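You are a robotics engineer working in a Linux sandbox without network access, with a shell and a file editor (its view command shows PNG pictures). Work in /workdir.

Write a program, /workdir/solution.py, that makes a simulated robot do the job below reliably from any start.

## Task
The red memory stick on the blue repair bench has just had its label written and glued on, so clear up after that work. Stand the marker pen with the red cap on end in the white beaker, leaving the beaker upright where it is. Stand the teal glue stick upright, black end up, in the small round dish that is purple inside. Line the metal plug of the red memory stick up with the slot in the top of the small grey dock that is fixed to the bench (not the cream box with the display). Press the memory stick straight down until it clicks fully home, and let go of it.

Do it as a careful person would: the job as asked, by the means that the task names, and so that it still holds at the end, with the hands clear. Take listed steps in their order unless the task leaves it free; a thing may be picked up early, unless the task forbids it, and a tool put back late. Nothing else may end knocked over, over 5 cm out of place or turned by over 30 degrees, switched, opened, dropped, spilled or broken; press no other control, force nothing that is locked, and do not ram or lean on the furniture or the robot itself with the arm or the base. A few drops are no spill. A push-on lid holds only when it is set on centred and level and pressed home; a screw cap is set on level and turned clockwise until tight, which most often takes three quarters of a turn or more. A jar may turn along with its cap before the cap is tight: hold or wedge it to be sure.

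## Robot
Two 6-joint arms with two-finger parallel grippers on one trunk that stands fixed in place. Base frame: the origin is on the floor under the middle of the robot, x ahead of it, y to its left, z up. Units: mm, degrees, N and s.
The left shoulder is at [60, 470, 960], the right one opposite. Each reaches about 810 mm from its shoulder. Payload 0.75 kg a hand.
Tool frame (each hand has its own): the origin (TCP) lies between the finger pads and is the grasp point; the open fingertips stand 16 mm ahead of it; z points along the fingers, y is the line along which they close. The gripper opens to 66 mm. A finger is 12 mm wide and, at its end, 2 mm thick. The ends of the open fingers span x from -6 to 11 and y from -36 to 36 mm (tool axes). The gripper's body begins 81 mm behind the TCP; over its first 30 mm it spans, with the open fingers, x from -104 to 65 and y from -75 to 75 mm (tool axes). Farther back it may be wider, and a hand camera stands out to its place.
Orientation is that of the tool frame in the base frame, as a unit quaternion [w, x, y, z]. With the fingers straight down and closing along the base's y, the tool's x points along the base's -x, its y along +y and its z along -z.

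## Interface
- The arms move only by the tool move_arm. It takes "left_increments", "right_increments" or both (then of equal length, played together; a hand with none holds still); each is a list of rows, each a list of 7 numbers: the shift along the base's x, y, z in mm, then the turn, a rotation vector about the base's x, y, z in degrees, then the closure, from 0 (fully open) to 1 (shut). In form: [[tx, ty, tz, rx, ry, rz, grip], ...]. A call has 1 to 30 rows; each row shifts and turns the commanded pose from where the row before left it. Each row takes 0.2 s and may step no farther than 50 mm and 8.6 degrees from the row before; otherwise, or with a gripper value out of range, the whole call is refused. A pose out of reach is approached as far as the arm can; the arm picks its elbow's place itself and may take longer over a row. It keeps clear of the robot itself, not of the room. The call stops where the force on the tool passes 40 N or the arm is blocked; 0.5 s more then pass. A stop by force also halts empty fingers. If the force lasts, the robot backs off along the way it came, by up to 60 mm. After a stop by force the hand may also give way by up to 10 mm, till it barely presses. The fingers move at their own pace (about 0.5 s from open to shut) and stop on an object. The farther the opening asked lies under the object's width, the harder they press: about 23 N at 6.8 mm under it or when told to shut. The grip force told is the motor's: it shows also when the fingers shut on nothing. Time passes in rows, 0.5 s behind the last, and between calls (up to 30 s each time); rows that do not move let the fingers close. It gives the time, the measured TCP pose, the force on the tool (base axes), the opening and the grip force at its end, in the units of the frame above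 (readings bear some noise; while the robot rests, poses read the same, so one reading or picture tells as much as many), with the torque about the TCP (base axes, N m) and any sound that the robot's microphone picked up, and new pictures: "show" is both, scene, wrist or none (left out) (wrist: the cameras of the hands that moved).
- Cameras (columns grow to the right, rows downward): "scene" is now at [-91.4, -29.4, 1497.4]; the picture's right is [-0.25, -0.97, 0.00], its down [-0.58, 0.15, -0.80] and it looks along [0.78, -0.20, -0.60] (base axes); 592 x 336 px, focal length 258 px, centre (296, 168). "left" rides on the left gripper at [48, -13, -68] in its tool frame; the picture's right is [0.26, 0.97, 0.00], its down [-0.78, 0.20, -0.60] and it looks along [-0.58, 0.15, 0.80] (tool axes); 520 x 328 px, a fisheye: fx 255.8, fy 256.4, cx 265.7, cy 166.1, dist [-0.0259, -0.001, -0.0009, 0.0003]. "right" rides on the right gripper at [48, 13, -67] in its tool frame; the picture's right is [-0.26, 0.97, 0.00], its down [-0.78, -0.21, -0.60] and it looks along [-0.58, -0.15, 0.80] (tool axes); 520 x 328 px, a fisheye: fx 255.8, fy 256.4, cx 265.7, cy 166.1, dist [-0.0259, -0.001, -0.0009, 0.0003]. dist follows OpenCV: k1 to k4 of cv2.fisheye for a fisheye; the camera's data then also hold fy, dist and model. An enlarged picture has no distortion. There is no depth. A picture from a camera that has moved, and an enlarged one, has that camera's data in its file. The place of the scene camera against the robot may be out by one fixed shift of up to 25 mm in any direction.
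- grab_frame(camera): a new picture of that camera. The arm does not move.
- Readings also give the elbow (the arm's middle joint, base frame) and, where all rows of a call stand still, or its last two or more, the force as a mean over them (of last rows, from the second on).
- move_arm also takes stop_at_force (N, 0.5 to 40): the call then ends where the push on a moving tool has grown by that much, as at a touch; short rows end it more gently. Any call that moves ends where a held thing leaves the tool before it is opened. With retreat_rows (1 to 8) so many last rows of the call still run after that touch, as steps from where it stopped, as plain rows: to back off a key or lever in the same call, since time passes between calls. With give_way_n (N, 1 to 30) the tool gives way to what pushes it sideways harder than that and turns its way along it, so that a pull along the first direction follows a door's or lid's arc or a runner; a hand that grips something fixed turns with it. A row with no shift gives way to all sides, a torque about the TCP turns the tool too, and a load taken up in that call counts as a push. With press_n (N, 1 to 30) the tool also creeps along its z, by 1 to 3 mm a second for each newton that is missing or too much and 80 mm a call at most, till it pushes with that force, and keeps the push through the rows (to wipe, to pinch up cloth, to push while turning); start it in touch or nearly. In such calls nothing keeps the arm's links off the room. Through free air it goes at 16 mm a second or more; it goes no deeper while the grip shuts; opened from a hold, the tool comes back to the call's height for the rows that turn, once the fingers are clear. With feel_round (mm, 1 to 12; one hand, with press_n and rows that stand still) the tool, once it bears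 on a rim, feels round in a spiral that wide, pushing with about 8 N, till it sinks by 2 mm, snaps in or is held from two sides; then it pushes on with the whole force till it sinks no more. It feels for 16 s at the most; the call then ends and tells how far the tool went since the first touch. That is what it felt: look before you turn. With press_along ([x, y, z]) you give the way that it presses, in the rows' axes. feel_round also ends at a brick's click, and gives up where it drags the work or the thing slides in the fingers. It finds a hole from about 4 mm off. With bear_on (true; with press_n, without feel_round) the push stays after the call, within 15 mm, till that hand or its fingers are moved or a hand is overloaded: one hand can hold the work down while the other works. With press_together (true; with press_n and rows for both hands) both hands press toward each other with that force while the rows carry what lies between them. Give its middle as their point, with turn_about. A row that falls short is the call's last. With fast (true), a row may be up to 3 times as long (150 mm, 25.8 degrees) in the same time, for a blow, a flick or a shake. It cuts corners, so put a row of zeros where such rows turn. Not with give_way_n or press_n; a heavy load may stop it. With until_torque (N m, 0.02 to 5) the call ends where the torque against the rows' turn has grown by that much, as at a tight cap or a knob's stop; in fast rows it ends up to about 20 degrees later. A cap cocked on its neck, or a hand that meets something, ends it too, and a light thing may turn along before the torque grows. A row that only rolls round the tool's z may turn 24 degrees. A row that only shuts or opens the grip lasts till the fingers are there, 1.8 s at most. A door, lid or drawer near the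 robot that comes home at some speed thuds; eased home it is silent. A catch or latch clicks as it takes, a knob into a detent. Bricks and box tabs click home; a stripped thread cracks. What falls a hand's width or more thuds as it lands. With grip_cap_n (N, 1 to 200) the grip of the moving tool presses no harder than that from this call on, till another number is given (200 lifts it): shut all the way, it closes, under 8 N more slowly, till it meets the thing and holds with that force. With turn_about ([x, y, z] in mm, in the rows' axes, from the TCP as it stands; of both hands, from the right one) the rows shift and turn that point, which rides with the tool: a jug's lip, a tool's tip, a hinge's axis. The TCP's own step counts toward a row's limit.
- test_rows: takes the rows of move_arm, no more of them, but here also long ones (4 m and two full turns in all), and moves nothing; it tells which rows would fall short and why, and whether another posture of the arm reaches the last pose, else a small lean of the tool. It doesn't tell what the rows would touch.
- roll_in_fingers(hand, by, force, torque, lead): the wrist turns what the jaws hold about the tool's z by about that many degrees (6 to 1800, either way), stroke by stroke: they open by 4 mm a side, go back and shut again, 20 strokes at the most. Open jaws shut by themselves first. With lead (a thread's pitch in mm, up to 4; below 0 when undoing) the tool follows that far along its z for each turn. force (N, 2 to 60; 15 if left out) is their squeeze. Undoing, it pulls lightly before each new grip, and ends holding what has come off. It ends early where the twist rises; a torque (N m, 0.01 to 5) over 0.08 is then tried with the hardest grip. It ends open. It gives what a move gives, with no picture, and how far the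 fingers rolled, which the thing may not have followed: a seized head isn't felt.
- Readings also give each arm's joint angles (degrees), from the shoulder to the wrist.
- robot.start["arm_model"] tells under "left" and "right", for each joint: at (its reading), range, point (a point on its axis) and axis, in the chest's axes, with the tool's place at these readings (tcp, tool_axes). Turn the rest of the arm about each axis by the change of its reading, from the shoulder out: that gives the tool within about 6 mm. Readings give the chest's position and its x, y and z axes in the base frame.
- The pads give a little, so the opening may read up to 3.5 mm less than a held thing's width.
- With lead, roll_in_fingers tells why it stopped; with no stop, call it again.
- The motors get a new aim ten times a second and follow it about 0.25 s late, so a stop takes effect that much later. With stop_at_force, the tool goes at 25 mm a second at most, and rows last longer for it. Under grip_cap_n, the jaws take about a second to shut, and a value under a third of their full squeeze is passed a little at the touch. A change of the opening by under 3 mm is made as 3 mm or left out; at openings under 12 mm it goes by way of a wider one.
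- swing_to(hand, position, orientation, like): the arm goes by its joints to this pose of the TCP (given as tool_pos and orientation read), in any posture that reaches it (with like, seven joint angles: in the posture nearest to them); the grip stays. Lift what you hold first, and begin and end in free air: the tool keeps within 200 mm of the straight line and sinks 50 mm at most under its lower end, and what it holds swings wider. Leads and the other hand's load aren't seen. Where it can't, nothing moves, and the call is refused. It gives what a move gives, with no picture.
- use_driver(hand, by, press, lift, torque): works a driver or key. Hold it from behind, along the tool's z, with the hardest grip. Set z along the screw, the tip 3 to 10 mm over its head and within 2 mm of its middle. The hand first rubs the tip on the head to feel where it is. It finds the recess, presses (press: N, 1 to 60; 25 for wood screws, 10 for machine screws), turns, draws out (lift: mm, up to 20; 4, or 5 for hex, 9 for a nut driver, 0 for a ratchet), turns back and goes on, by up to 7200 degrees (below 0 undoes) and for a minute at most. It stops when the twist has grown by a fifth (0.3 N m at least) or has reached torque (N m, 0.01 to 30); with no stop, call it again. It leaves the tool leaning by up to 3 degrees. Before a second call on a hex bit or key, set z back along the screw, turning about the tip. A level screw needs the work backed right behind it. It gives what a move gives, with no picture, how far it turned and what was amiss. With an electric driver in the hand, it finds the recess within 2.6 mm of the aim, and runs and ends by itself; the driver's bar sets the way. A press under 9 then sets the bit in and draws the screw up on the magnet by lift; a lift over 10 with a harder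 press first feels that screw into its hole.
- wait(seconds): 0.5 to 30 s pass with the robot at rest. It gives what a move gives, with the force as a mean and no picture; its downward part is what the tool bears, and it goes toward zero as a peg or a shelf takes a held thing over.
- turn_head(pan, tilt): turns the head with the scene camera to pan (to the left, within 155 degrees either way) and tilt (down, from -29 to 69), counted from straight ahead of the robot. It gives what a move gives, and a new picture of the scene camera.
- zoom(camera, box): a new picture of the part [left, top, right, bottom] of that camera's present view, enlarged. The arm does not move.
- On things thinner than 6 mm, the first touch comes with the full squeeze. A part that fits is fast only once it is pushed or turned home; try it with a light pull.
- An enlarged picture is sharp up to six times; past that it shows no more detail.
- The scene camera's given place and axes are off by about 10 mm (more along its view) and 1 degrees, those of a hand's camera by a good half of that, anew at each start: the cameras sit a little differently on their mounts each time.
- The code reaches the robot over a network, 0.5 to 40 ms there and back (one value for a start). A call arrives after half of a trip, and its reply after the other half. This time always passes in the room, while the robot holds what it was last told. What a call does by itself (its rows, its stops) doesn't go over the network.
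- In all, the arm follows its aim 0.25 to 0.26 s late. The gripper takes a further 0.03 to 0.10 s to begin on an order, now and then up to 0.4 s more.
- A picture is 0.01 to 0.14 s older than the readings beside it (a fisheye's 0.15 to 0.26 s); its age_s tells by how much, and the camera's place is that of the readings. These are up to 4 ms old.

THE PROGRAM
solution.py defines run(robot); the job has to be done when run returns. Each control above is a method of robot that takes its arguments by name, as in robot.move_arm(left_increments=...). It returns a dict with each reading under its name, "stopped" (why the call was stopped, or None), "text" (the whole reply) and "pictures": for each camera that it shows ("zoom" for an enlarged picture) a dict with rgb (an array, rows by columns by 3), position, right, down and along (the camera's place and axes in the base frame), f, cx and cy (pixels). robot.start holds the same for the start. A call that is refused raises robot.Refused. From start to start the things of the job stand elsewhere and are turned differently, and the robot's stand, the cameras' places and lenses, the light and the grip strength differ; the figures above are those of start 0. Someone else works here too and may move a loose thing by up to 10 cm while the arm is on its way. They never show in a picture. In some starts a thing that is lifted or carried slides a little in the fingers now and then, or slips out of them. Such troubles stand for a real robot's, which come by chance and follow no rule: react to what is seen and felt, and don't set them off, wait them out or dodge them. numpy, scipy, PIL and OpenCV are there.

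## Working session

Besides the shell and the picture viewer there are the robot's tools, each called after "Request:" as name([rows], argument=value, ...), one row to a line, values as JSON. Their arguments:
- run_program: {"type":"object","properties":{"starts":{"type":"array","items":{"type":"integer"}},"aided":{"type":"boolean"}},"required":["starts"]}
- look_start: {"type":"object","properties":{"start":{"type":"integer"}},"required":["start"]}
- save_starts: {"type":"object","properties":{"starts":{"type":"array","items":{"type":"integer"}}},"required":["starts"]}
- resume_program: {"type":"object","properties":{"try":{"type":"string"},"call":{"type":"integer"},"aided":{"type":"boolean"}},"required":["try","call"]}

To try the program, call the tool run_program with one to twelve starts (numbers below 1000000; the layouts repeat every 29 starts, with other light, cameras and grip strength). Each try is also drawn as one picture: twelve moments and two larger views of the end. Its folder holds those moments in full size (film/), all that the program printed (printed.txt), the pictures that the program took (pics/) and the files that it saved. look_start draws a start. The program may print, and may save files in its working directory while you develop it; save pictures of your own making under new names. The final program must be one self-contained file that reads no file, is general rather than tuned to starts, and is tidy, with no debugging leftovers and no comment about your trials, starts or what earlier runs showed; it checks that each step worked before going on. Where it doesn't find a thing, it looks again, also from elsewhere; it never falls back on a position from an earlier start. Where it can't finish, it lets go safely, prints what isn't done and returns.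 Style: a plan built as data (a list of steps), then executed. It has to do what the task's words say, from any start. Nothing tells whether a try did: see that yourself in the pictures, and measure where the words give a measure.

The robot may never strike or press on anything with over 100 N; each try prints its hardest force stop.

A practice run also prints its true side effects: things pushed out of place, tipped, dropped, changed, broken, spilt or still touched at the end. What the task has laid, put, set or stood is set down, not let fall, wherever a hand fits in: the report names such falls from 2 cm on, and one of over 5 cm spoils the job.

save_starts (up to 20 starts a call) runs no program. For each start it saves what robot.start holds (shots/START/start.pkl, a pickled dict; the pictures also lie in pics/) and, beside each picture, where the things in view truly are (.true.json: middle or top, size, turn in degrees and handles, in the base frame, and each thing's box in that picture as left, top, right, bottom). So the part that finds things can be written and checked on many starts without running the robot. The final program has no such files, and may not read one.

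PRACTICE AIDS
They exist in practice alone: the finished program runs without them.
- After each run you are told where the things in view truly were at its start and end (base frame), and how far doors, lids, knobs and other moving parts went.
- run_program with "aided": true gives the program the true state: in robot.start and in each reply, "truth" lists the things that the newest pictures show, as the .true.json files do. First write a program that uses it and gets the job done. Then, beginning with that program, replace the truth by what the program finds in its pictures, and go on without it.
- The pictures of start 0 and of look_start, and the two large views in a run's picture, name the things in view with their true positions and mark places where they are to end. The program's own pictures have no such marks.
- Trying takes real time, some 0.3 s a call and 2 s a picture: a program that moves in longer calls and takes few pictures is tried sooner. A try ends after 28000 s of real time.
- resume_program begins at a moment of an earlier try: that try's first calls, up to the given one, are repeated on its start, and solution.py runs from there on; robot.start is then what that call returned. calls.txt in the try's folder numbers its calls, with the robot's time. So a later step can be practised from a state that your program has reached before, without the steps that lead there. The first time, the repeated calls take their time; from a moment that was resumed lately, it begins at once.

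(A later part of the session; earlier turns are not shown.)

```bash
cd /workdir; cat src/g_plan.py src/h_moves.py src/i_plug.py
```

```text
# ---------------------------------------------------------------- planning

APPROACH = 40.0   # from where the fingers go straight at a thing
LIFT = 45.0
BEST_EASE = 2.0
FAIR_MERIT = 2.2   # of picking and seating together; under it the thing is better moved first

Grip = namedtuple("Grip", "arm hold opening merit")   # hold: the thing's pose in the tool frame
Seat = namedtuple("Seat", "entry final merit")        # poses of the thing, against its target


def backed(T, distance):
    return T @ pose((0, 0, -distance))


def room(shop, T, opening, ignore=(), load=None):
    """The hand's distance, with the points of its load, from the bench and the things on it."""
    tips, rest = hand_points(round(opening))
    rest = carry(T, rest if load is None else np.vstack([rest, load]))
    points = np.vstack([carry(T, tips), rest])
    return min([rest[:, 2].min() - BENCH_TOP, FAR] + [thing.distance(points) for thing in shop.standing(*ignore)])


def ease(shop, arm, poses, opening, ignore=()):
    """How comfortably a hand takes these poses: None if it cannot, else up to BEST_EASE."""
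    postures = list(itertools.takewhile(lambda q: joint_room(q) > 1, map(arm.posture, poses)))
    if len(postures) < len(poses):
        return None
    spaces = list(itertools.takewhile(lambda space: space > 3, (room(shop, T, opening, ignore) for T in poses)))
    if len(spaces) < len(poses):
        return None
    return (BEST_EASE - np.exp(-min(map(joint_room, postures)) / 6) - np.exp(-(min(spaces) - 3) / 7)
            - (max(abs(q[3]) for q in postures) / 170) ** 2)


def grip_poses(thing, stations):
    """Tool poses in which the fingers can close on a resting thing, at stations along its axis.

    Each comes with the angle by which the hand is rolled about a lying thing to gain reach.
    """
    middle, axis = thing.pose[:3, 3], thing.pose[:3, 2]
    if abs(axis[2]) > 0.9:
        for towards, tilt, station in itertools.product(range(0, 360, 15), (35, 45, 55, 65), stations):
            yield backed(pose(middle + axis * station, leaning(towards, tilt)), 5), 0
        return
    rolls = [roll for roll in range(-28, 29, 7) if abs(roll) <= thing.most_roll]
    half = np.ptp(carry(thing.pose, thing.corners) @ np.cross(axis, UP)) / 2
    for way, tilt, spin, roll, station in itertools.product((1, -1), range(0, 51, 5), (0, 180), rolls, stations):
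        R = rot(*(roll * axis)) @ leaning(heading(way * axis), tilt, spin)
        height = BENCH_TOP + 0.3 + np.abs(R[2]) @ [4.9, half + 1.7, FINGER_TIP]
        yield backed(pose(middle + axis * station, R), (height - middle[2]) / abs(R[2, 2])), abs(roll)


def pick_ease(shop, arm, thing, T, opening):
    return ease(shop, arm, [T, raised(T, LIFT), backed(T, APPROACH)], opening, [thing])


def grips(shop, arms, thing, stations, side=0):
    """The ways in which the arms can pick a thing up, the best first.

    With side 1 or -1 the thing must reach out towards the hand camera or away from it.
    """
    found = []
    for arm, (T, roll) in itertools.product(arms, grip_poses(thing, stations)):
        hold = inv(T) @ thing.pose
        if side * hold[0, 3] < 0 or joint_room(arm.posture(T)) < 1:
            continue
        for play, loss in ((16, 0.0), (9, 0.25)):
            opening = thing.across(hold) + play
            merit = pick_ease(shop, arm, thing, T, opening)
            if merit is not None:
                found.append(Grip(arm, hold, opening, merit - loss - (roll / thing.most_roll) ** 1.5))
                break
    return sorted(found, key=lambda grip: -grip.merit)


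def seats(shop, step, arm, hold):
    """The ways in which an arm can stand a thing that it holds so in the step's target."""
    thing, target = shop.things[step.thing], shop.things[step.into]
    flip = rot(x=180.0 * (inv(hold)[2, 3] < 0 and step.either_end))
    for yaw, lean in itertools.product(step.yaws, step.leans):
        R = rot(z=yaw) @ flip
        R = rot(*(lean * R @ hold[1, :3])) @ R
        up = R[:, 2] * np.sign(R[2, 2])
        final = pose(thing.length / 6 * up * [1, 1, 0] + UP * (step.floor - (thing.corners @ R[2]).min()), R)
        entry = shifted(final, up * step.depth)
        merit = ease(shop, arm, [target.pose @ T @ inv(hold) for T in (final, entry)], thing.across(hold) + 10, [thing])
        if merit is not None:
            yield Seat(entry, final, merit - abs(lean) / 60)


def best_way(shop, step, arms, known):
    """The best grip that both picks the step's thing up and seats it, or None.

    known keeps how well each kind of hold can be seated.
    """
    best = None
    for grip in grips(shop, arms, shop.things[step.thing], step.stations, step.side):
        if best and grip.merit + BEST_EASE < best.merit + 0.1:
            break
        tool = inv(grip.hold)
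        kind = (grip.arm.name, *np.round(tool[2] / [0.05, 0.05, 0.05, 6]), *np.round(tool[0, :3], 1) * (len(step.yaws) < 3))
        if kind not in known:
            known[kind] = max((seat.merit for seat in seats(shop, step, grip.arm, grip.hold)), default=None)
        if known[kind] is not None and (best is None or grip.merit + known[kind] > best.merit):
            best = grip._replace(merit=grip.merit + known[kind])
    return best


def spots(shop, thing):
    """Poses in which a thing could rest, the same side up, on bare parts of the bench, in mixed order."""
    grid = bench_grid(BENCH_TOP)
    pixels = shop.overview.project(grid)
    bare = (sample(shop.overview.mask("bench"), pixels) > 0.3) & shop.overview.inside(pixels)
    margin = cv2.distanceTransform(np.uint8(bare), cv2.DIST_L2, 3) * GRID
    places = grid[::4, ::4][margin[::4, ::4] > 25]
    ways = [(place, yaw) for place in places for yaw in range(0, 360, 20)
            if np.linalg.norm(place - thing.pose[:3, 3]) < 260]
    for k in np.random.default_rng(0).permutation(len(ways)):
        T = thing.resting(ways[k][0], rot(z=ways[k][1]) @ thing.pose[:3, :3])
        points = carry(T, thing.points)
        if (sample(margin, (points[None, :, :2] - WORK_AREA[0]) / GRID).min() > 12
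                and all(other.distance(points) > 20 for other in shop.standing(thing))):
            yield T


def better_place(shop, step):
    """A grip, and a pose to set the step's thing down in with it, from which the step can be done."""
    thing = shop.things[step.thing]
    ways, now, known, found = grips(shop, shop.arms.values(), thing, step.stations), thing.pose, {}, []
    for T in itertools.islice(spots(shop, thing), 120):
        eases = ((grip, pick_ease(shop, grip.arm, thing, T @ inv(grip.hold), grip.opening)) for grip in ways[:150])
        grip, merit = next(((grip, merit) for grip, merit in eases if (merit or 0) > 1), (None, None))
        if grip:
            thing.pose = T
            onward = best_way(shop, step, shop.arms.values(), known)
            thing.pose = now
            found += [(grip.merit + merit + onward.merit, grip, T)] if onward and onward.merit > FAIR_MERIT else []
        if len(found) >= 5:
            break
    return max(found, key=lambda item: item[0], default=(0, None, None))[1:]


# ------------------------------------------------------------------- moves


def travel(shop, arm, goal):
    """Takes an arm to a joint posture, lifting it from the shoulder where things are in the way."""
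    load = carry(arm.hold, arm.held.points) if arm.held else None
    ceiling = wrist_height(arm.name, arm.parked) + 5

    def lifts(q):
        lifted = [q - [0, by, 0, 0, 0, 0] for by in (0, 4, 8, 13, 20, 30)]
        return lifted[:1] + [p for p in lifted[1:] if wrist_height(arm.name, p) < ceiling]

    def shortfall(path):
        poses = [arm.corrected(forward(arm.name, q)) for q in [arm.q] + path]
        space = np.array([room(shop, T, arm.opening, load=load) for T in poses])
        way = np.cumsum([0] + [gap(A, B)[0] for A, B in zip(poses, poses[1:])])
        wanted = np.minimum(space[0] + 0.2 * way, space[-1] + 0.2 * (way[-1] - way))
        return (np.minimum(wanted, arm.berth) - space).max()

    best = np.inf, None
    for first, last in sorted(itertools.product(lifts(arm.q), lifts(goal)), key=lambda ends: -ends[0][1] - ends[1][1]):
        path = by_joints(arm.q, first, last, goal)
        best = min(best, (shortfall(path), path), key=lambda item: item[0])
        if best[0] < 3:
            break
    arm.follow(best[1])


def look_at(shop, arm, point, axes, distances):
    """Points an open hand at a point, turned as nearly as it can like axes, and takes its bearings."""
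    hinge = unit(np.cross(point - shoulder(arm.name), UP))
    for lean, distance in itertools.product(range(0, 61, 10), distances):
        R = rot(*(lean * hinge)) @ axes
        T = pose(point - R @ [-0.15, 0, 1] * distance, R)
        if joint_room(arm.posture(T)) > 0 and room(shop, T, FULL_OPENING) >= arm.berth:
            if arm.opening < FULL_OPENING - 3:
                arm.set_opening(FULL_OPENING)
            travel(shop, arm, arm.posture(T))
            shop.take_bearings(arm)
            return
    raise Trouble(f"the {arm.name} hand cannot get a look at the bench there")


def look_over(shop, grip, thing):
    look_at(shop, grip.arm, thing.pose[:3, 3], (thing.pose @ inv(grip.hold))[:3, :3], (130, 100, 170, 220))
    shop.sight(grip.arm, thing)


def check_hold(shop, arm):
    """Makes sure that the thing is still between the fingers, and finds how it sits there."""
    if not arm.holding():
        raise Trouble(f"the {arm.held.name} is not between the fingers")
    shop.inspect_hold(arm)


def pick(shop, grip, thing):
    arm = grip.arm
    arm.set_opening(grip.opening)
    travel(shop, arm, arm.posture(backed(thing.pose @ inv(grip.hold), APPROACH)))
    shop.sight(arm, thing)
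    arm.settle(backed(thing.pose @ inv(grip.hold), 0.4 * APPROACH), 1.5, 2)
    shop.sight(arm, thing)
    arm.line(backed(thing.pose @ inv(grip.hold), 3))
    arm.set_opening(thing.across(grip.hold) + 4)
    arm.settle(thing.pose @ inv(grip.hold), 1.0, 2)
    arm.set_opening(0)
    hold = inv(arm.pose) @ thing.pose
    arm.held, arm.hold = thing, shifted(hold, [0, -hold[1, 3], 0])
    arm.line(raised(arm.pose, LIFT))
    check_hold(shop, arm)


def let_go(shop, arm):
    """Opens the fingers a little and draws them back from the thing."""
    thing = arm.held
    thing.pose, arm.held = arm.pose @ arm.hold, None
    arm.set_opening(thing.across(arm.hold) + 12)
    T = arm.pose
    ways = [[between(T, far, s) for s in (0.15, 0.3, 0.5, 0.75, 1)]
            for far in (raised(backed(T, back), up) for back, up in ((55, 0), (40, 25), (20, 45), (0, 55)))]
    way = max(ways, key=lambda poses: sum(room(shop, P, arm.opening, [thing]) for P in poses)
              + 30 * min(0, joint_room(arm.posture(poses[-1]))))
    arm.line(way[-1])


def set_down(shop, arm, T):
    """Sets the held thing down on the bench in a resting pose."""
    travel(shop, arm, arm.posture(raised(T, LIFT) @ inv(arm.hold)))
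    check_hold(shop, arm)
    arm.settle(raised(T, -1.5) @ inv(arm.hold), 2.0, 2)
    let_go(shop, arm)


def best_seat(shop, step, arm):
    seat = max(seats(shop, step, arm, arm.hold), key=lambda seat: seat.merit, default=None)
    if seat is None:
        raise Trouble(f"the {arm.held.name} cannot be brought to its place as it is held")
    return seat


def bring_over(shop, step, arm):
    """Carries the held thing to just above the step's target. Returns the seat to lower it into."""
    target = shop.things[step.into]
    for _ in range(3):
        seat = best_seat(shop, step, arm)
        aim = target.pose @ seat.entry @ inv(arm.hold)
        travel(shop, arm, arm.posture(raised(aim, 8)))
        check_hold(shop, arm)
        if not target.fixed:
            shop.watch(arm, target)
        if np.all(np.less(gap(aim, target.pose @ seat.entry @ inv(arm.hold)), (20, 7))):
            return seat
    raise Trouble(f"the {arm.held.name} does not come to rest above the {target.name}")


def stand_in(shop, step, arm):
    """Lowers the held thing into the step's target and lets go of it."""
    target = shop.things[step.into]
    seat = bring_over(shop, step, arm)
    arm.settle(target.pose @ seat.entry @ inv(arm.hold), 2.5, 2)
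    arm.settle(target.pose @ seat.final @ inv(arm.hold), 2.0, 2)
    let_go(shop, arm)


def plug_offset(shop, arm, home, doubt):
    """From one close view, corrects the arm's pose and its hold. Returns the plug's way from home.

    doubt is how far, in mm, the arm may be from where it is thought to be.
    """
    stick, dock = arm.held, shop.things["dock"]
    both = np.vstack([carry(arm.pose @ arm.hold, stick.corners), carry(dock.pose, dock.corners)])
    view = shop.picture(arm.name, both, 3)
    guesses = [raised(dock.pose, share * doubt) for share in (0, -0.3, 0.3, -0.6, 0.6)]
    T, like = locate(dock.parts, guesses, view, doubt, 2.5, doubt * np.repeat([0.7, 0.2], 3),
                     shop.blockers(arm.name, dock))
    if like > SURE:
        arm.truly_at(dock.pose @ inv(T) @ arm.pose)
        view.camera = dock.pose @ inv(T) @ view.camera
    if shop.inspect_hold(arm, view) < SURE or like < SURE and doubt > 5:
        raise Trouble("the hand camera does not show the plug and the slot clearly")
    tip = [0, 0, -stick.length / 2]
    return carry(arm.pose @ arm.hold, tip) - carry(home, tip)


def press_home(arm, home):
    """Pushes the held stick straight down, harder step by step. Returns whether it clicked."""
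    slack, trim = arm.command - arm.q, np.zeros(3)
    arm.sounds.clear()
    try:
        for force in range(3, 31, 3):
            clicked = any(word in sound for sound in arm.sounds for word in ("snap", "click"))
            level = home @ inv(arm.hold)
            off = arm.pose[:3, 3] - level[:3, 3]
            trim -= 0.7 * off * [1, 1, 0]
            q = arm.posture(shifted(level, trim + UP * off[2]))
            arm.send([q + slack + strain(arm.name, q, -force * UP)] * 3)
            if clicked or off[2] < -5:
                break
    finally:
        arm.send([arm.command + (arm.q - arm.lag - PLAY / 2 - arm.command) * share for share in (0.3, 0.6, 1, 1)])
    return any(word in sound for sound in arm.sounds for word in ("snap", "click"))


def plug_in(shop, step, arm):
    """Lines the held stick's plug up with the dock's slot, presses it home and lets go."""
    stick, dock = arm.held, shop.things[step.into]
    home = dock.pose @ bring_over(shop, step, arm).final
    arm.line(raised(home, step.depth) @ inv(arm.hold))
    for _ in range(4):
        for doubt in (15, 8, 4, 4, 4):
            offset = plug_offset(shop, arm, home, doubt)
            if doubt < 15 and np.hypot(*offset[:2]) < 1.2 and offset[2] < 11:
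                break
            arm.settle(raised(home, 8.5) @ inv(arm.hold), 0.8, 2)
        arm.line(raised(home, 0.5) @ inv(arm.hold), 2.0, free=False)
        if plug_offset(shop, arm, home, 1.5)[2] < 4.5 and press_home(arm, home):
            let_go(shop, arm)
            T = shop.confirm(stick, arm.name, home, 6.0, (3, 3, 3, 2, 2, 2))
            if T is None or angle(T[:3, 2], UP) > 8:
                raise Trouble("the memory stick is not seen standing in the dock")
            stick.pose, stick.inside = home, dock
            return
        arm.line(raised(arm.pose, 12), 3.0)
        check_hold(shop, arm)
    raise Trouble("the memory stick does not click home")
```

```bash
cd /workdir; cat src/x_check.py src/y_steps.py src/z_run.py dev/dbg.py dev/sum.sh dev/vs.py dev/t.py dev/plan.py; ls runs | tail -12
```

```text
# ------------------------------------------------------------------ checks


def shows_in_mouth(shop, pen, beaker):
    """Whether a red end of the pen shows in the mouth of the beaker."""
    mouth = carry(beaker.pose, turned((42, 45), (54, 80), sides=16))
    view = shop.picture("scene", mouth, 15)
    region = cv2.fillConvexPoly(np.zeros_like(view.mask("red")), cv2.convexHull(np.int32(view.project(mouth))), 1)
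    return (view.mask("red") * region).sum() * view.pixel_size(mouth[0]) ** 2 > 40


def stands_within(shop, glue, dish):
    """Whether the glue stick is seen upright, black end up, inside the rim of the dish."""
    T = shop.confirm(glue, "scene", raised(glue.resting(dish.pose[:3, 3], np.eye(3)), 3), 22.0)
    if T is None or np.linalg.norm(T[:2, 3] - dish.pose[:2, 3]) > 21:
        return False
    glue.pose = T
    return True


def is_seated(shop, stick, dock):
    """Whether the stick has clicked home and been seen there."""
    return stick.inside is dock


# -------------------------------------------------------------------- plan

# A step takes a thing and stands it in a target with place; holds tells whether that is so.
# stations: where the fingers may take the thing, along its axis from its middle
# side: whether the held thing reaches towards the hand camera (1) or away from it (-1)
# either_end, yaws, leans: how the thing may be turned in the target
# floor: where its lower end comes to, from the target's middle; depth: how far it is lowered
Step = namedtuple("Step", "words thing into place holds stations side either_end yaws leans floor depth")

PLAN = [
    Step("stand the marker pen in the beaker", "pen", "beaker", stand_in, shows_in_mouth,
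         stations=(-56, -47, 47, 54), side=-1, either_end=True, yaws=range(0, 360, 15), leans=(0, -8, 8, -16, 16),
         floor=-50.0, depth=130.0),
    Step("stand the glue stick in the dish", "glue", "dish", stand_in, stands_within,
         stations=(8, 20), side=1, either_end=False, yaws=range(0, 360, 15), leans=(0,), floor=-3.5, depth=30.0),
    Step("press the memory stick into the dock", "stick", "dock", plug_in, is_seated,
         stations=(12,), side=1, either_end=False, yaws=(0, 180), leans=(0,), floor=10.0, depth=18.0),
]
TRIES = 7   # for each step


def clear_hands(shop):
    """Sets down whatever a hand still holds, and takes both hands off the bench."""
    for arm in shop.arms.values():
        thing = arm.held
        if arm.holding():
            shop.inspect_hold(arm)
            arm.line(raised(arm.pose, 15))
            free = itertools.chain([thing.pose] * shop.vacant(thing, thing.pose), spots(shop, thing))
            set_down(shop, arm, next((T for T in free if pick_ease(
                shop, arm, thing, raised(T, 3) @ inv(arm.hold), arm.opening + 12) is not None), thing.pose))
        arm.held = None
        if np.abs(arm.q - arm.parked).max() > 5:
            if room(shop, arm.pose, arm.opening) < 10:
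                arm.line(raised(backed(arm.pose, 25), 15))
            travel(shop, arm, arm.parked)


def look_again(shop, things):
    """Seeks things with the head turned, then with each hand's camera. Returns those still unseen."""
    known = [thing.pose[:3, 3] for thing in shop.standing()]
    middle = np.mean(known, axis=0) if known else np.r_[WORK_AREA.mean(0), BENCH_TOP]
    ray = middle - shop.head_given[:3, 3]
    for aside in (-20, 20, 0):
        shop.turn_head(heading(ray) + aside, angle(ray, UP) - 90)
        things = things and shop.survey(things)
    for arm in shop.arms.values():
        if things and known:
            point = middle + 0.2 * (shoulder(arm.name) - middle) * [1, 1, 0]
            look_at(shop, arm, point, leaning(heading(point - shoulder(arm.name)), 5), (220, 170, 270))
            things = shop.survey(things, arm.name)
            travel(shop, arm, arm.parked)
    return things


def review(shop):
    """Looks at the whole job afresh. Returns the steps that are not done and the things not seen."""
    def find(things):
        unseen = shop.survey(things)
        return unseen and look_again(shop, unseen)

    unseen = find([thing for thing in (shop.things[step.into] for step in PLAN) if thing.pose is None or not thing.fixed])
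    left = []
    for step in PLAN:
        thing, target = shop.things[step.thing], shop.things[step.into]
        done = thing.pose is not None and target.pose is not None and step.holds(shop, thing, target)
        thing.inside = target if done else None
        left += [] if done else [step]
    unseen += find([shop.things[step.thing] for step in left])
    shop.overview = shop.picture("scene") if left else None
    return left, unseen


def carry_out(shop, step, first_try):
    """Does one step, or first moves its thing to where the step can be done from."""
    thing = shop.things[step.thing]
    grip = best_way(shop, step, shop.arms.values(), {})
    awkward = grip is None or (first_try and grip.merit < FAIR_MERIT)
    way, spot = better_place(shop, step) if awkward else (None, None)
    if way:
        look_over(shop, way, thing)
        pick(shop, way, thing)
        set_down(shop, way.arm, spot)
        return
    if grip is None:
        raise Trouble(f"no hand can take the {thing.name} so as to {step.words}")
    look_over(shop, grip, thing)
    grip = best_way(shop, step, [grip.arm], {})
    if grip is None:
        raise Trouble(f"the {thing.name} cannot be taken as it lies")
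    pick(shop, grip, thing)
    step.place(shop, step, grip.arm)


def run(robot):
    shop = Workshop(robot)
    tries, left = {step.words: 0 for step in PLAN}, PLAN
    for _ in range(TRIES * len(PLAN) + 5):
        try:
            clear_hands(shop)
            left, unseen = review(shop)
            step = next((step for step in left if tries[step.words] < TRIES), None)
            if step is None:
                break
            missing = [thing.name for thing in unseen if thing in (shop.things[step.thing], shop.things[step.into])]
            tries[step.words] += 3 if missing else 1
            if missing:
                raise Trouble("not seen: " + ", ".join(missing))
            carry_out(shop, step, tries[step.words] == 1)
        except (Trouble, robot.Refused) as trouble:
            print(f"Trouble: {trouble}")
    for step in left:
        print(f"Not done: {step.words}")
    if not left:
        print("All steps are done.")

# ======================= dev logging (not part of the program)
import time,pickle,os,functools,traceback
np.set_printoptions(suppress=True,precision=1,linewidth=170)
_log=None; _depth=[0]; _S={}; _n=[0]
def P(*a):
    global _log
    if _log is None: _log=open('log.txt','w')
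    print(' '*_depth[0]+' '.join(str(round(x,2)) if isinstance(x,float) else str(x) for x in a),file=_log,flush=True)
_NAMES={'marker pen':'pen','rinsing beaker':'beaker','bed glue dauber':'glue','glue dish':'dish','memory stick':'stick','memory stick dock':'dock'}
def _nm(x):
    if isinstance(x,(Thing,Arm)): return x.name
    if isinstance(x,str): return x
    if isinstance(x,Grip):
        T=inv(x.hold); return 'grip(%s m%.2f op%.0f at%s z%s x%s)'%(x.arm.name,x.merit,x.opening,T[:3,3],np.round(T[:3,2],2).tolist(),np.round(T[:3,0],2).tolist())
    if hasattr(x,'words'): return x.thing
def _wrap(owner,name,after=None,quiet=False):
    f=owner[name] if isinstance(owner,dict) else getattr(owner,name)
    @functools.wraps(f)
    def g(*a,**k):
        if not quiet: P(name,*[n for n in map(_nm,a) if n],'#%d'%_S.get('calls',0))
        _depth[0]+=1; t=time.process_time()
        try:
            r=f(*a,**k)
            if after: after(r,*a,**k)
            if time.process_time()-t>3 and name in('best_way','travel','best_seat','survey','candidates'): P('cpu',time.process_time()-t)
            return r
        except Trouble as e:
            if not getattr(e,'told',0): P('TROUBLE',e); e.told=1
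            raise
        finally: _depth[0]-=1
    if isinstance(owner,dict): owner[name]=g
    else: setattr(owner,name,g)
def _draw(view,items,name):
    im=np.ascontiguousarray((255*(view.rgb[:,:,::-1]/255)**.7).astype(np.uint8))
    for parts,T,col in items:
        e=outline(parts,T,view,6*view.pixel_size(T[:3,3]))[0]
        for u in view.project(carry(T,e.point)).clip(-1e4,1e4): cv2.circle(im,(int(round(u[0]*8)),int(round(u[1]*8))),6,col,-1,cv2.LINE_AA,3)
    _n[0]+=1; cv2.putText(im,'%d %s'%(_n[0],name),(4,14),0,.5,(0,255,255),1)
    cv2.imwrite('v%03d.jpg'%_n[0],im,[1,90]); return _n[0]
def _after_locate(r,parts,guesses,view,*a,**k):
    T,like=r; G=guesses[0]
    n=_draw(view,[(parts,G,(255,128,0))]+([(parts,T,(0,255,0))] if T is not None else []),'%s %.2f'%(parts[0].colour,like))
    if parts[0].colour=='grey' or a[2][1]<1 or like<.75 and like>.4:
        pk=lambda p:(p.colour,p.corners)
        pickle.dump(dict(png=cv2.imencode('.png',view.rgb.astype(np.uint8))[1],camera=view.camera,focal=view.focal,centre=view.centre,dist=view.dist,parts=[pk(p) for p in parts],guesses=guesses,args=a[:3],blockers=[(pk(p),B) for p,B in a[3]],T=T,like=like,truth=_truth(None)),open('v%03d.pkl'%n,'wb'))
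    P('locate v%03d'%n,parts[0].colour,len(parts),'like',float(like),*(('d',T[:3,3]-G[:3,3],rotvec(T[:3,:3]@G[:3,:3].T)) if T is not None else ()))
def _after_line(r,arm,T,*a,**k): P('line err',arm.pose[:3,3]-T[:3,3],rotvec(arm.pose[:3,:3]@T[:3,:3].T),'op',arm.opening,'F',np.array(arm.reply[arm.name+'_force']),'jr %.0f'%joint_room(arm.q))
def _after_bear(r,shop,arm,*a,**k): P('bias',arm.shift,rotvec(arm.twist))
def _truth(shop):
    tr=_S.get('truth',{})
    return {k:(np.array(v['centre']),v.get('yaw'),v.get('tilt')) for k,v in tr.items()}
class _Spy:
    def __init__(s,robot): s.r=robot; s.start=robot.start; s.Refused=robot.Refused; s._see(robot.start)
    def _see(s,rep):
        for t in rep.get('truth') or []:
            if t['name'] in _NAMES: _S.setdefault('truth',{})[_NAMES[t['name']]]=t
    def __getattr__(s,n):
        def call(**k):
            rep=getattr(s.r,n)(**k); _S['calls']=_S.get('calls',0)+1; s._see(rep)
            for l in rep['text'].split('\n'):
                if any(w in l for w in ('sound','click','thud','heard','stopped','short')): P('TEXT',l[:300])
            return rep
        return call
def _after_hold(r,shop,arm,*a,**k):
    T=inv(arm.hold); P('hold: tool at',T[:3,3],'z',np.round(T[:3,2],2).tolist(),'op',arm.opening,'est',(arm.pose@arm.hold)[:3,3],'true',_truth(shop).get([k for k,v in shop.things.items() if v is arm.held][0]))
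def _after_survey(r,shop,*a,**k):
    tr=_truth(shop)
    P('unseen',[t.name for t in r],{t.name[-5:]:np.round(t.pose[:3,3]).astype(int).tolist() for t in a[0] if t.pose is not None})
_G=globals()
_wrap(_G,'locate',_after_locate,True); _wrap(Arm,'line',_after_line,True); _wrap(Workshop,'take_bearings',_after_bear); _wrap(Workshop,'sight'); _wrap(Workshop,'inspect_hold',_after_hold); _wrap(Workshop,'survey',_after_survey)
_wrap(_G,'best_way',lambda r,*a,**k:P('->',_nm(r)))
_wrap(_G,'best_seat',lambda r,shop,step,arm:P('-> m%.2f'%r.merit,'tool z',np.round((shop.things[step.into].pose@r.final@inv(arm.hold))[:3,2],2).tolist(),'x',np.round((shop.things[step.into].pose@r.final@inv(arm.hold))[:3,0],2).tolist()))
_wrap(_G,'travel',lambda r,shop,arm,goal:P('q',arm.q,'err',arm.q-goal,'op',arm.opening))
for _f in ('clear_hands','look_again','look_at','set_down','look_over','pick','let_go','stand_in','plug_in','relocate','recover','carry_out','bring_over','line_up','press_home','put_down','search_for'):
    if _f in _G: _wrap(_G,_f)
_wrap(Workshop,'watch')
_wrap(_G,'plug_offset',lambda r,*a:P('offset',r))
_send=Arm.send
def _s(arm,commands,**k):
    _send(arm,commands,**k)
    if _S.get('press'): P('push at',arm.pose[:3,3],'F',np.array(arm.reply[arm.name+'_force']),_truth(None).get('stick'))
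Arm.send=_s
_press=press_home
def press_home(*a):
    _S['press']=1
    try: return _press(*a)
    finally: _S['press']=0
_wrap(_G,'review',lambda r,shop:P('left',[s.thing for s in r[0]],'unseen',[t.name for t in r[1]]))
_co=carry_out
def carry_out(shop,step,*a):
    if not os.path.exists('start.pkl'): pickle.dump(shop.robot.start,open('start.pkl','wb'))
    _dump(shop,'st%d.pkl'%_S['calls']); return _co(shop,step,*a)
_wrap(_G,'better_place',lambda r,*a:P('->',_nm(r[0]),None if r[1] is None else (r[1][:3,3],heading(r[1][:3,2]))))
_run=run
def run(robot):
    try: _run(_Spy(robot))
    except Exception: P(traceback.format_exc()); raise
    finally: P('END calls',_S.get('calls'),'cpu',time.process_time())
def _dump(shop,name):
    key={id(t):k for k,t in shop.things.items()}
    pickle.dump(dict(arms={n:{k:(key.get(id(v)) if k=='held' else v) for k,v in a.__dict__.items() if k not in('robot','reply')} for n,a in shop.arms.items()},
        things={k:(t.pose,key.get(id(t.inside))) for k,t in shop.things.items()},shop={k:v for k,v in shop.__dict__.items() if k in('head_fix','head_given')}),open(name,'wb'))
def _restore(robot,start,path):
    now=robot.start; robot.start=pickle.load(open('/workdir/shots/%d/start.pkl'%start,'rb')) if os.path.exists('/workdir/shots/%d/start.pkl'%start) else pickle.load(open(os.path.dirname(path)+'/start.pkl','rb'))
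    shop=Workshop(robot); s=pickle.load(open(path,'rb'))
    for n,d in s['arms'].items():
        a=shop.arms[n]; a.__dict__.update(d); a.held=shop.things.get(a.held)
        if n+'_tool_pos' in now: a.read(now)
    for k,(T,i) in s['things'].items(): shop.things[k].pose=T; shop.things[k].inside=shop.things.get(i)
    shop.__dict__.update(s['shop']); return shop
#!/bin/bash
for d in /workdir/runs/$1*; do echo "== $(basename $d) $(grep END $d/log.txt) $(grep -c '^carry_out' $d/log.txt) rounds, $(grep -c 'better_place' $d/log.txt) reloc"; grep -E "TROUBLE|TEXT|Error|cpu [1-9][0-9]" $d/log.txt | grep -v "END\|heard: snap" | cut -c1-170; grep -v "^Trouble" $d/printed.txt | grep -v "All steps"; done
import sys,cv2,numpy as np
d=sys.argv[1]; import glob
d=sorted(glob.glob('/workdir/runs/'+d+'*'))[-1] if not d.startswith('/') else d
ims=[cv2.imread(f'{d}/v{int(n):03d}.jpg') for n in sys.argv[2:]]
cols=min(3,len(ims)) if len(ims)!=4 else 2
h=max(i.shape[0] for i in ims); w=max(i.shape[1] for i in ims); g=[]
for i in ims:
    c=np.zeros((h,w,3),np.uint8); c[:i.shape[0],:i.shape[1]]=i; g.append(c)
while len(g)%cols: g.append(np.zeros_like(g[0]))
cv2.imwrite('/tmp/a.png',np.vstack([np.hstack(g[i:i+cols]) for i in range(0,len(g),cols)]))
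import glob,json,pickle,sys,os,time
for f in sorted(glob.glob('/workdir/src/*.py')): exec(compile(open(f).read(),f,'exec'))
np.set_printoptions(suppress=True,precision=2,linewidth=170)
def load(png):
    p=json.load(open(png[:-4]+'.json')); p['rgb']=cv2.imread(png)[:,:,::-1].copy(); return p
def draw(view,items,sc=1,gamma=.7):
    im=(255*(view.rgb[:,:,::-1]/255)**gamma).astype(np.uint8); im=np.ascontiguousarray(cv2.resize(im,None,fx=sc,fy=sc,interpolation=cv2.INTER_CUBIC))
    for parts,T,col in items:
        e=outline(parts,T,view,5*view.pixel_size(T[:3,3]))[0]
        for u in (view.project(carry(T,e.point))+.5)*sc-.5: cv2.circle(im,(int(round(u[0]*8)),int(round(u[1]*8))),6,col,-1,cv2.LINE_AA,3)
    return im
def sheet(ims,cols,f='/tmp/a.png',sc=1):
    h=max(i.shape[0] for i in ims); w=max(i.shape[1] for i in ims); g=[]
    for i in ims:
        c=np.zeros((h,w,3),np.uint8); c[:i.shape[0],:i.shape[1]]=i; g.append(c)
    while len(g)%cols: g.append(np.zeros_like(g[0]))
    o=np.vstack([np.hstack(g[i:i+cols]) for i in range(0,len(g),cols)])
    cv2.imwrite(f,cv2.resize(o,None,fx=sc,fy=sc,interpolation=cv2.INTER_AREA))
from scipy.optimize import least_squares
exec(open('/workdir/dev/t.py').read())
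exec(open('/workdir/dev/lay.py').read().split('if __name')[0])
class R: pass
def world(s):
    r=R(); r.start=pickle.load(open(f'/workdir/shots/{s}/start.pkl','rb')); W=Workshop(r); L=lay(s); d=np.array(L['memory stick dock']['centre'])*[1,1,0]; T=W.things
    for n,k in {'rinsing beaker':'beaker','bed glue dauber':'glue','glue dish':'dish'}.items(): T[k].pose=T[k].resting(L[n]['centre'],np.eye(3))
    T['pen'].pose=T['pen'].resting(L['marker pen']['centre'],rot(z=L['marker pen']['yaw'])@LYING)
    T['stick'].pose=T['stick'].resting(d+[-134,-77,0],rot(z=45)@LYING); T['dock'].pose=T['dock'].resting(d,rot(z=45)); T['box'].pose=T['box'].resting(d+[127,-127,0],rot(z=45))
    return W
def desc(W,arm,T,op,ig):
    return 'hd%4.0f t%2.0f/%2.0f %s j%2.0f r%2.0f'%(heading(T[:3,2]),angle(T[:3,2],-UP),np.degrees(np.arcsin(abs(T[2,1]))),'lo' if T[2,0]<0 else 'up',joint_room(arm.posture(T)),room(W,T,op,ig))
if __name__=='__main__':
  for s in range(29):
    W=world(s); out=[]; t=time.time()
    for st in PLAN:
        th=W.things[st.thing]; tg=W.things[st.into]; g=best_way(W,st,W.arms.values(),{})
        if st.thing=='glue' and g: pass
        elif g is None: out.append('NONE'.ljust(55))
        else:
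            se=max(seats(W,st,g.arm,g.hold),key=lambda x:x.merit)
            out.append('%s %.1f %s>%s l%2.0f'%(g.arm.name[0],g.merit,desc(W,g.arm,th.pose@inv(g.hold),g.opening,[th]),desc(W,g.arm,tg.pose@se.final@inv(g.hold),th.across(g.hold)+10,[th]),min(angle(se.final[:3,2],UP),angle(se.final[:3,2],-UP))))
        th.pose=tg.pose@pose((0,0,st.floor+th.length/2))
    print('%2d'%s,' | '.join(out),round(time.time()-t,1),flush=True)
017_start19
017_start22
017_start5
018_start5
019_start30
019_start35
019_start37
019_start43
019_start46
019_start48
019_start50
019_start51
```

```bash
cd /workdir; cut -c1-210 runs/019_start50/log.txt | head -150; ls runs/019_start50 | grep -v '^v' 
```

```text
clear_hands #0
 travel left #0
  q [ 19.8  11.   52.4  -0.2 117.5  59.1] err [-0.2  0.3 -0.1 -0.1  0.1 -0.4] op 65.9
 travel right #1
  q [  0.  -23.5 102.8  -0.1 100.9   0.2] err [-0.  -0.3  0.1  0.   0.  -0. ] op 65.9
review #2
 survey #2
   locate v001 cream 1 like 0.95 d [-2.1 -0.4  0.9] [0.5 0.8 0.5]
   locate v002 white 1 like 0.99 d [-0.4  0.2 -0.2] [ 0.1  0.5 -3.9]
   locate v003 purple 2 like 0.97 d [ 1.7  0.8 -0.1] [0.  0.1 0.6]
   locate v004 grey 2 like 0.33 d [-1.1  1.3  0. ] [ 0.  -0.   0.3]
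   locate v005 grey 2 like 0.33 d [3.  4.9 0. ] [  0.1  -0.1 -23.5]
   locate v006 grey 2 like 0.31 d [ 1.5 -2.2  0. ] [-0.1  0.  -1.5]
   locate v007 grey 2 like 0.35 d [3.8 7.9 0. ] [  0.1  -0.1 -22.4]
   locate v008 grey 2 like 0.34 d [-1.2  4.8  0. ] [ 0.1 -0.1 11.9]
   locate v009 grey 2 like 0.32 d [-1.  -2.4  0. ] [-0.1 -0.1 -1. ]
  unseen ['dock'] {'eaker': [663, -151, 960], 'dish': [616, 81, 906]}
  cpu 3.91
 look_again #14
   locate v010 cream 1 like 0.96 d [ 0.7 -0.1  5.4] [ 0.2 -0.2  0.1]
  survey #16
    locate v011 grey 2 like 0.68 d [ 1.2  1.7 -0. ] [-0.1  0.1 13.7]
   unseen [] {'dock': [657, -146, 915]}
   locate v012 cream 1 like 0.96 d [-0.4  2.9 -6.2] [-0.5  0.3 -0. ]
   locate v013 cream 1 like 0.96 d [ 0.6 -1.5  2.4] [ 0.3 -0.1  0. ]
 survey #22
   locate v014 red 3 like 0.95 d [ 0.4 -0.9 -0.1] [0.1 0.  0.2]
   locate v015 teal 3 like 0.83 d [-0.1  0.3 -0.1] [ 0.  -0.7  2.3]
   locate v016 red 2 like 0.83 d [ 1.3  0.7 -0. ] [-0.1  0.1 -4.2]
  unseen [] {'r pen': [537, -7, 909], 'stick': [460, 93, 904]}
 left ['pen', 'glue', 'stick'] unseen []
carry_out pen #27
 best_way pen #27
  -> grip(right m1.72 op34 at[-5.9 11.  57.3] z[0.45, -0.85, -0.26] x[0.12, -0.23, 0.97])
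 better_place pen #27
  best_way pen #27
   -> grip(right m2.27 op34 at[ -5.8  10.9 -61.7] z[0.43, -0.8, 0.42] x[0.2, -0.37, -0.91])
   cpu 3.51
  best_way pen #27
   -> None
  best_way pen #27
   -> grip(right m2.19 op34 at[-4.1 10.7 57.1] z[0.35, -0.9, -0.26] x[0.09, -0.24, 0.97])
  best_way pen #27
   -> grip(right m2.82 op34 at[ 0.   5.9 59.9] z[0.0, -0.71, -0.71] x[-0.0, -0.71, 0.71])
  best_way pen #27
   -> grip(right m3.10 op34 at[-0.   6.6 59.5] z[0.0, -0.77, -0.64] x[-0.0, -0.64, 0.77])
  best_way pen #27
   -> grip(right m2.89 op34 at[-2.5  9.9 58.7] z[0.22, -0.88, -0.42] x[0.1, -0.41, 0.91])
  best_way pen #27
   -> None
  best_way pen #27
   -> grip(right m2.11 op34 at[ 2.   8.1 62.4] z[-0.17, -0.69, -0.71] x[-0.17, -0.69, 0.71])
  best_way pen #27
   -> None
  best_way pen #27
   -> grip(right m3.38 op34 at[ 0.   7.5 58.3] z[0.0, -0.87, -0.5] x[-0.0, -0.5, 0.87])
  -> grip(left m1.89 op34 at[ -0.    7.7 -50.6] z[0.0, -0.91, 0.42] x[-0.0, -0.42, -0.91]) (array([488. , -20. , 909.1]), np.float64(-56.957099793401134))
 look_over grip(left m1.89 op34 at[ -0.    7.7 -50.6] z[0.0, -0.91, 0.42] x[-0.0, -0.42, -0.91]) marker pen #27
  look_at left #27
   travel left #27
    q [ 41.3  36.5  48.    8.   72.7 -16.7] err [-0.2  0.9 -0.4  1.2  0.9 -0.4] op 65.9
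   take_bearings left #28
     locate v017 cream 14 like 0.77 d [-1.4 -6.7 -5.4] [ 2.6 -0.7 -1.9]
    bias [1.  7.6 4.5] [-2.6  0.7  1.9]
  sight left marker pen #29
    locate v018 red 3 like 0.91 d [ 1.3 -1.3 -1.6] [-0.1 -0.   0. ]
 pick grip(left m1.89 op34 at[ -0.    7.7 -50.6] z[0.0, -0.91, 0.42] x[-0.0, -0.42, -0.91]) marker pen #30
  travel left #31
   q [ 42.8  39.1  55.7   5.1  62.1 -17.9] err [-0.  -0.8  1.4  0.1 -1.  -0.1] op 34.0
  sight left marker pen #32
    locate v019 red 3 like 0.89 d [-0.5  0.   0.4] [-0.1 -0.1 -0.2]
   line err [-2.7  1.8 -0.8] [ 0.4  0.3 -0.1] op 34.0 F [-17.4  18.3  -1.2] jr 23
   line err [ 0.2  0.3 -0.7] [-0.1 -0.2 -0.1] op 34.0 F [-19.4  17.2  -2.8] jr 23
  sight left marker pen #35
    locate v020 red 3 like 0.84 d [-0.2 -0.3  0.4] [-0.1 -0.1  0. ]
   line err [ 1.  -0.1 -0.5] [-0.  -0.1 -0.1] op 34.0 F [-20.4  18.9  -0.9] jr 21
   line err [ 0.7 -0.6  2.4] [-0.2 -0.3 -0.3] op 22.1 F [ 6.1 -4.8  9.5] jr 21
   line err [ 0.6 -0.5  2.4] [-0.3 -0.2  0.1] op 21.8 F [-0.7  1.5  5.7] jr 21
   line err [ -2.1   0.9 -13.1] [1.  1.3 0.2] op 15.5 F [-11.4  11.7  -5.2] jr 19
  inspect_hold left #42
    locate v021 red 3 like 0.77 d [-0.1  0.2 -0.3] [-0.2 -0.4  0. ]
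   hold: tool at [ -0.3  10.2 -50.1] z [-0.0, -0.91, 0.42] op 15.5 est [535.7  -7.  940. ] true (array([527., -14., 940.]), -57.0, 1)
 set_down left #43
  travel left #43
   q [ 47.9  37.1  56.2   2.9  63.2 -12. ] err [-0.  -0.1 -0.4 -0.  -0.  -0.1] op 15.5
  inspect_hold left #44
    locate v022 red 3 like 0.75 d [-0.   0.1 -0.1] [-0.4  0.   0.1]
   hold: tool at [ -0.2  10.1 -50. ] z [-0.01, -0.91, 0.42] op 15.5 est [489.3 -21.  958.8] true (array([481., -29., 959.]), -57.0, 1)
   line err [ 0.6 -0.8  4.9] [-0.4 -0.5  0.2] op 15.5 F [ 4.  -3.8  6.2] jr 28
   line err [-1.4 -0.2  1.7] [-0.3  0.  -0.4] op 15.5 F [-1.8  1.7  3.3] jr 28
  let_go left #47
    line err [-0.5  2.1 -9.4] [1.1 0.8 0.2] op 30.7 F [-2.4  2.2 -8.7] jr 28
clear_hands #49
 travel left #49
  q [ 20.1  10.1  51.1  -1.2 117.4  59.9] err [ 0.1 -0.5 -1.4 -1.  -0.1  0.5] op 30.7
review #50
 survey #50
   locate v023 white 1 like 0.99 d [-0.   0.1 -0.2] [0.2 0.6 4.3]
   locate v024 white 1 like 0.29 d [-1.3  0.1 -0. ] [ 0.  -0.1  2.3]
   locate v025 white 1 like 0.18 d [-0.4  1.6  0. ] [-0.2  0.3  1.1]
   locate v026 white 1 like 0.22 d [13.1 -5.4 -0.1] [-0.   0.1 12.6]
   locate v027 white 1 like 0.22 d [-2.3 -2.6  0. ] [ 0.6 -0.3  2. ]
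   locate v028 white 1 like 0.28 d [  0.3 -20.2  -0. ] [ 0.1 -0.2  1.3]
   locate v029 white 1 like 0.16 d [-1.5  0.4 -0. ] [-0.3 -0.1 -0.5]
   locate v030 purple 2 like 0.96 d [-0.   0.1 -0.1] [0.  0.1 0.5]
  unseen ['beaker'] {'eaker': [663, -151, 960], 'dish': [616, 81, 906]}
 look_again #60
   locate v031 cream 1 like 0.96 d [-0.4 -1.9  2.6] [ 0.2 -0.2 -0.1]
  survey #62
    locate v032 white 1 like 0.99 d [ 0.1  0.  -0.2] [ 0.1  0.7 -2.3]
    locate v033 white 1 like 0.27 d [ 5.8 -8.4 -0.1] [ 0.2 -0.   2.6]
    locate v034 white 1 like 0.19 d [-0.1  1.  -0. ] [-0.   0.   2.7]
    locate v035 white 1 like 0.19 d [-2.   1.5 -0. ] [0.2 0.1 2.5]
    locate v036 white 1 like 0.28 d [ 9.1 -9.   0.2] [  0.2   0.5 -11.3]
    locate v037 white 1 like 0.12 d [-0.5  2.  -0. ] [ 0.  -0.1  1.7]
    locate v038 white 1 like 0.15 d [-0.5 -0.4  0. ] [-0.1 -0.  -4.8]
   unseen ['beaker'] {'eaker': [663, -151, 960]}
   locate v039 cream 1 like 0.95 d [-0.7  2.8 -5.8] [-0.5  0.4 -0. ]
  survey #73
    locate v040 white 1 like 0.99 d [ 0.1  0.1 -0.3] [ 0.2  0.6 -0.2]
    locate v041 white 1 like 0.29 d [ -0.9 -14.   -0. ] [-0.4  0.3 12.3]
    locate v042 white 1 like 0.3 d [ 11.6 -14.4  -0.1] [ 0.2 -0.3 12.4]
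    locate v043 white 1 like 0.15 d [-0.9  0.2 -0. ] [-0.   0.1  2.5]
    locate v044 white 1 like 0.3 d [ 5.3 -1.2 -0. ] [0.  0.1 7. ]
    locate v045 white 1 like 0.16 d [ 1.8 -0.4  0. ] [ 0.2 -0.1 -0.7]
    locate v046 white 1 like 0.28 d [-1.8 -0.4  0. ] [0.  0.2 3.8]
   unseen ['beaker'] {'eaker': [663, -151, 960]}
   locate v047 cream 1 like 0.95 d [ 0.7 -1.4  2.2] [ 0.3 -0.2  0. ]
  survey #84
    locate v048 white 1 like 0.99 d [ 0.  -0.  -0.2] [0.1 0.6 4.2]
    locate v049 white 1 like 0.28 d [-0.3  1.1 -0. ] [-0.1 -0.2 -1.4]
    locate v050 white 1 like 0.28 d [-17.1  -0.3  -0. ] [ -0.   -0.1 -12.1]
    locate v051 white 1 like 0.19 d [19.3 -4.6  0. ] [ 0.1 -0.2 12.6]
    locate v052 white 1 like 0.29 d [ 6.1  1.9 -0. ] [-0.2 -0.1  9.4]
    locate v053 white 1 like 0.22 d [-11.3  -2.6  -0.1] [-0.2  0.  -2.8]
    locate v054 white 1 like 0.16 d [-1.6  0.4  0. ] [-0.2  0.3  1.9]
   unseen ['beaker'] {'eaker': [663, -151, 960]}
  look_at left #93
   travel left #94
    q [42.3 17.2 56.6 -1.3 93.2 -0.4] err [-0.2  0.5 -0.2  1.   0.5  0.5] op 65.5
   take_bearings left #95
     locate v055 cream 14 like 0.82 d [ 1.5  2.2 -0.5] [ 0.  -0.3  0.6]
    bias [2.3 7.3 6.8] [-2.6  1.   1.2]
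  survey left #96
    locate v056 white 1 like 0.74 d [-0.   0.2  0.1] [-0.1  0.4 -2.3]
    locate v057 white 1 like 0.18 d [ 1.5 -4.2  0. ] [ 0.1 -0.  -0.1]
    locate v058 white 1 like 0.21 d [-10.5   2.2  -0. ] [ -0.   -0.  -14.2]
    locate v059 white 1 like 0.1 d [-20.1 -22.9  -0. ] [ -0.1   0.1 -12.6]
    locate v060 white 1 like 0.16 d [-2.1  2.8  0. ] [ 0.  -0.1 -0.6]
    locate v061 white 1 like 0.19 d [-19.3  -8.6   0. ] [0.  0.  9.9]
calls.txt
film
film.png
log.txt
pics
printed.txt
solution.py
st268.pkl
st27.pkl
st366.pkl
st437.pkl
st508.pkl
st578.pkl
st648.pkl
st718.pkl
st788.pkl
start.pkl
```

```bash
cd /workdir; ls runs/019_start50/pics | head -20; cat runs/019_start50/calls.txt | head -16; python3 dev/vs.py 019_start50 1 4 11 16
```

```text
000_left.json
000_left.png
000_right.json
000_right.png
000_scene.json
000_scene.png
004_scene.json
004_scene.png
005_zoom.json
005_zoom.png
006_zoom.json
006_zoom.png
007_zoom.json
007_zoom.png
008_zoom.json
008_zoom.png
009_zoom.json
009_zoom.png
010_zoom.json
010_zoom.png
1 4.4 s move_arm
2 6.5 s move_arm
3 6.5 s grab_frame
4 7.0 s zoom
5 7.3 s zoom
6 7.6 s zoom
7 7.9 s zoom
8 8.6 s zoom
9 8.8 s zoom
10 9.1 s zoom
11 9.4 s grab_frame
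12 9.8 s zoom
13 10.0 s zoom
14 10.3 s zoom
15 11.8 s turn_head
16 11.8 s zoom
```

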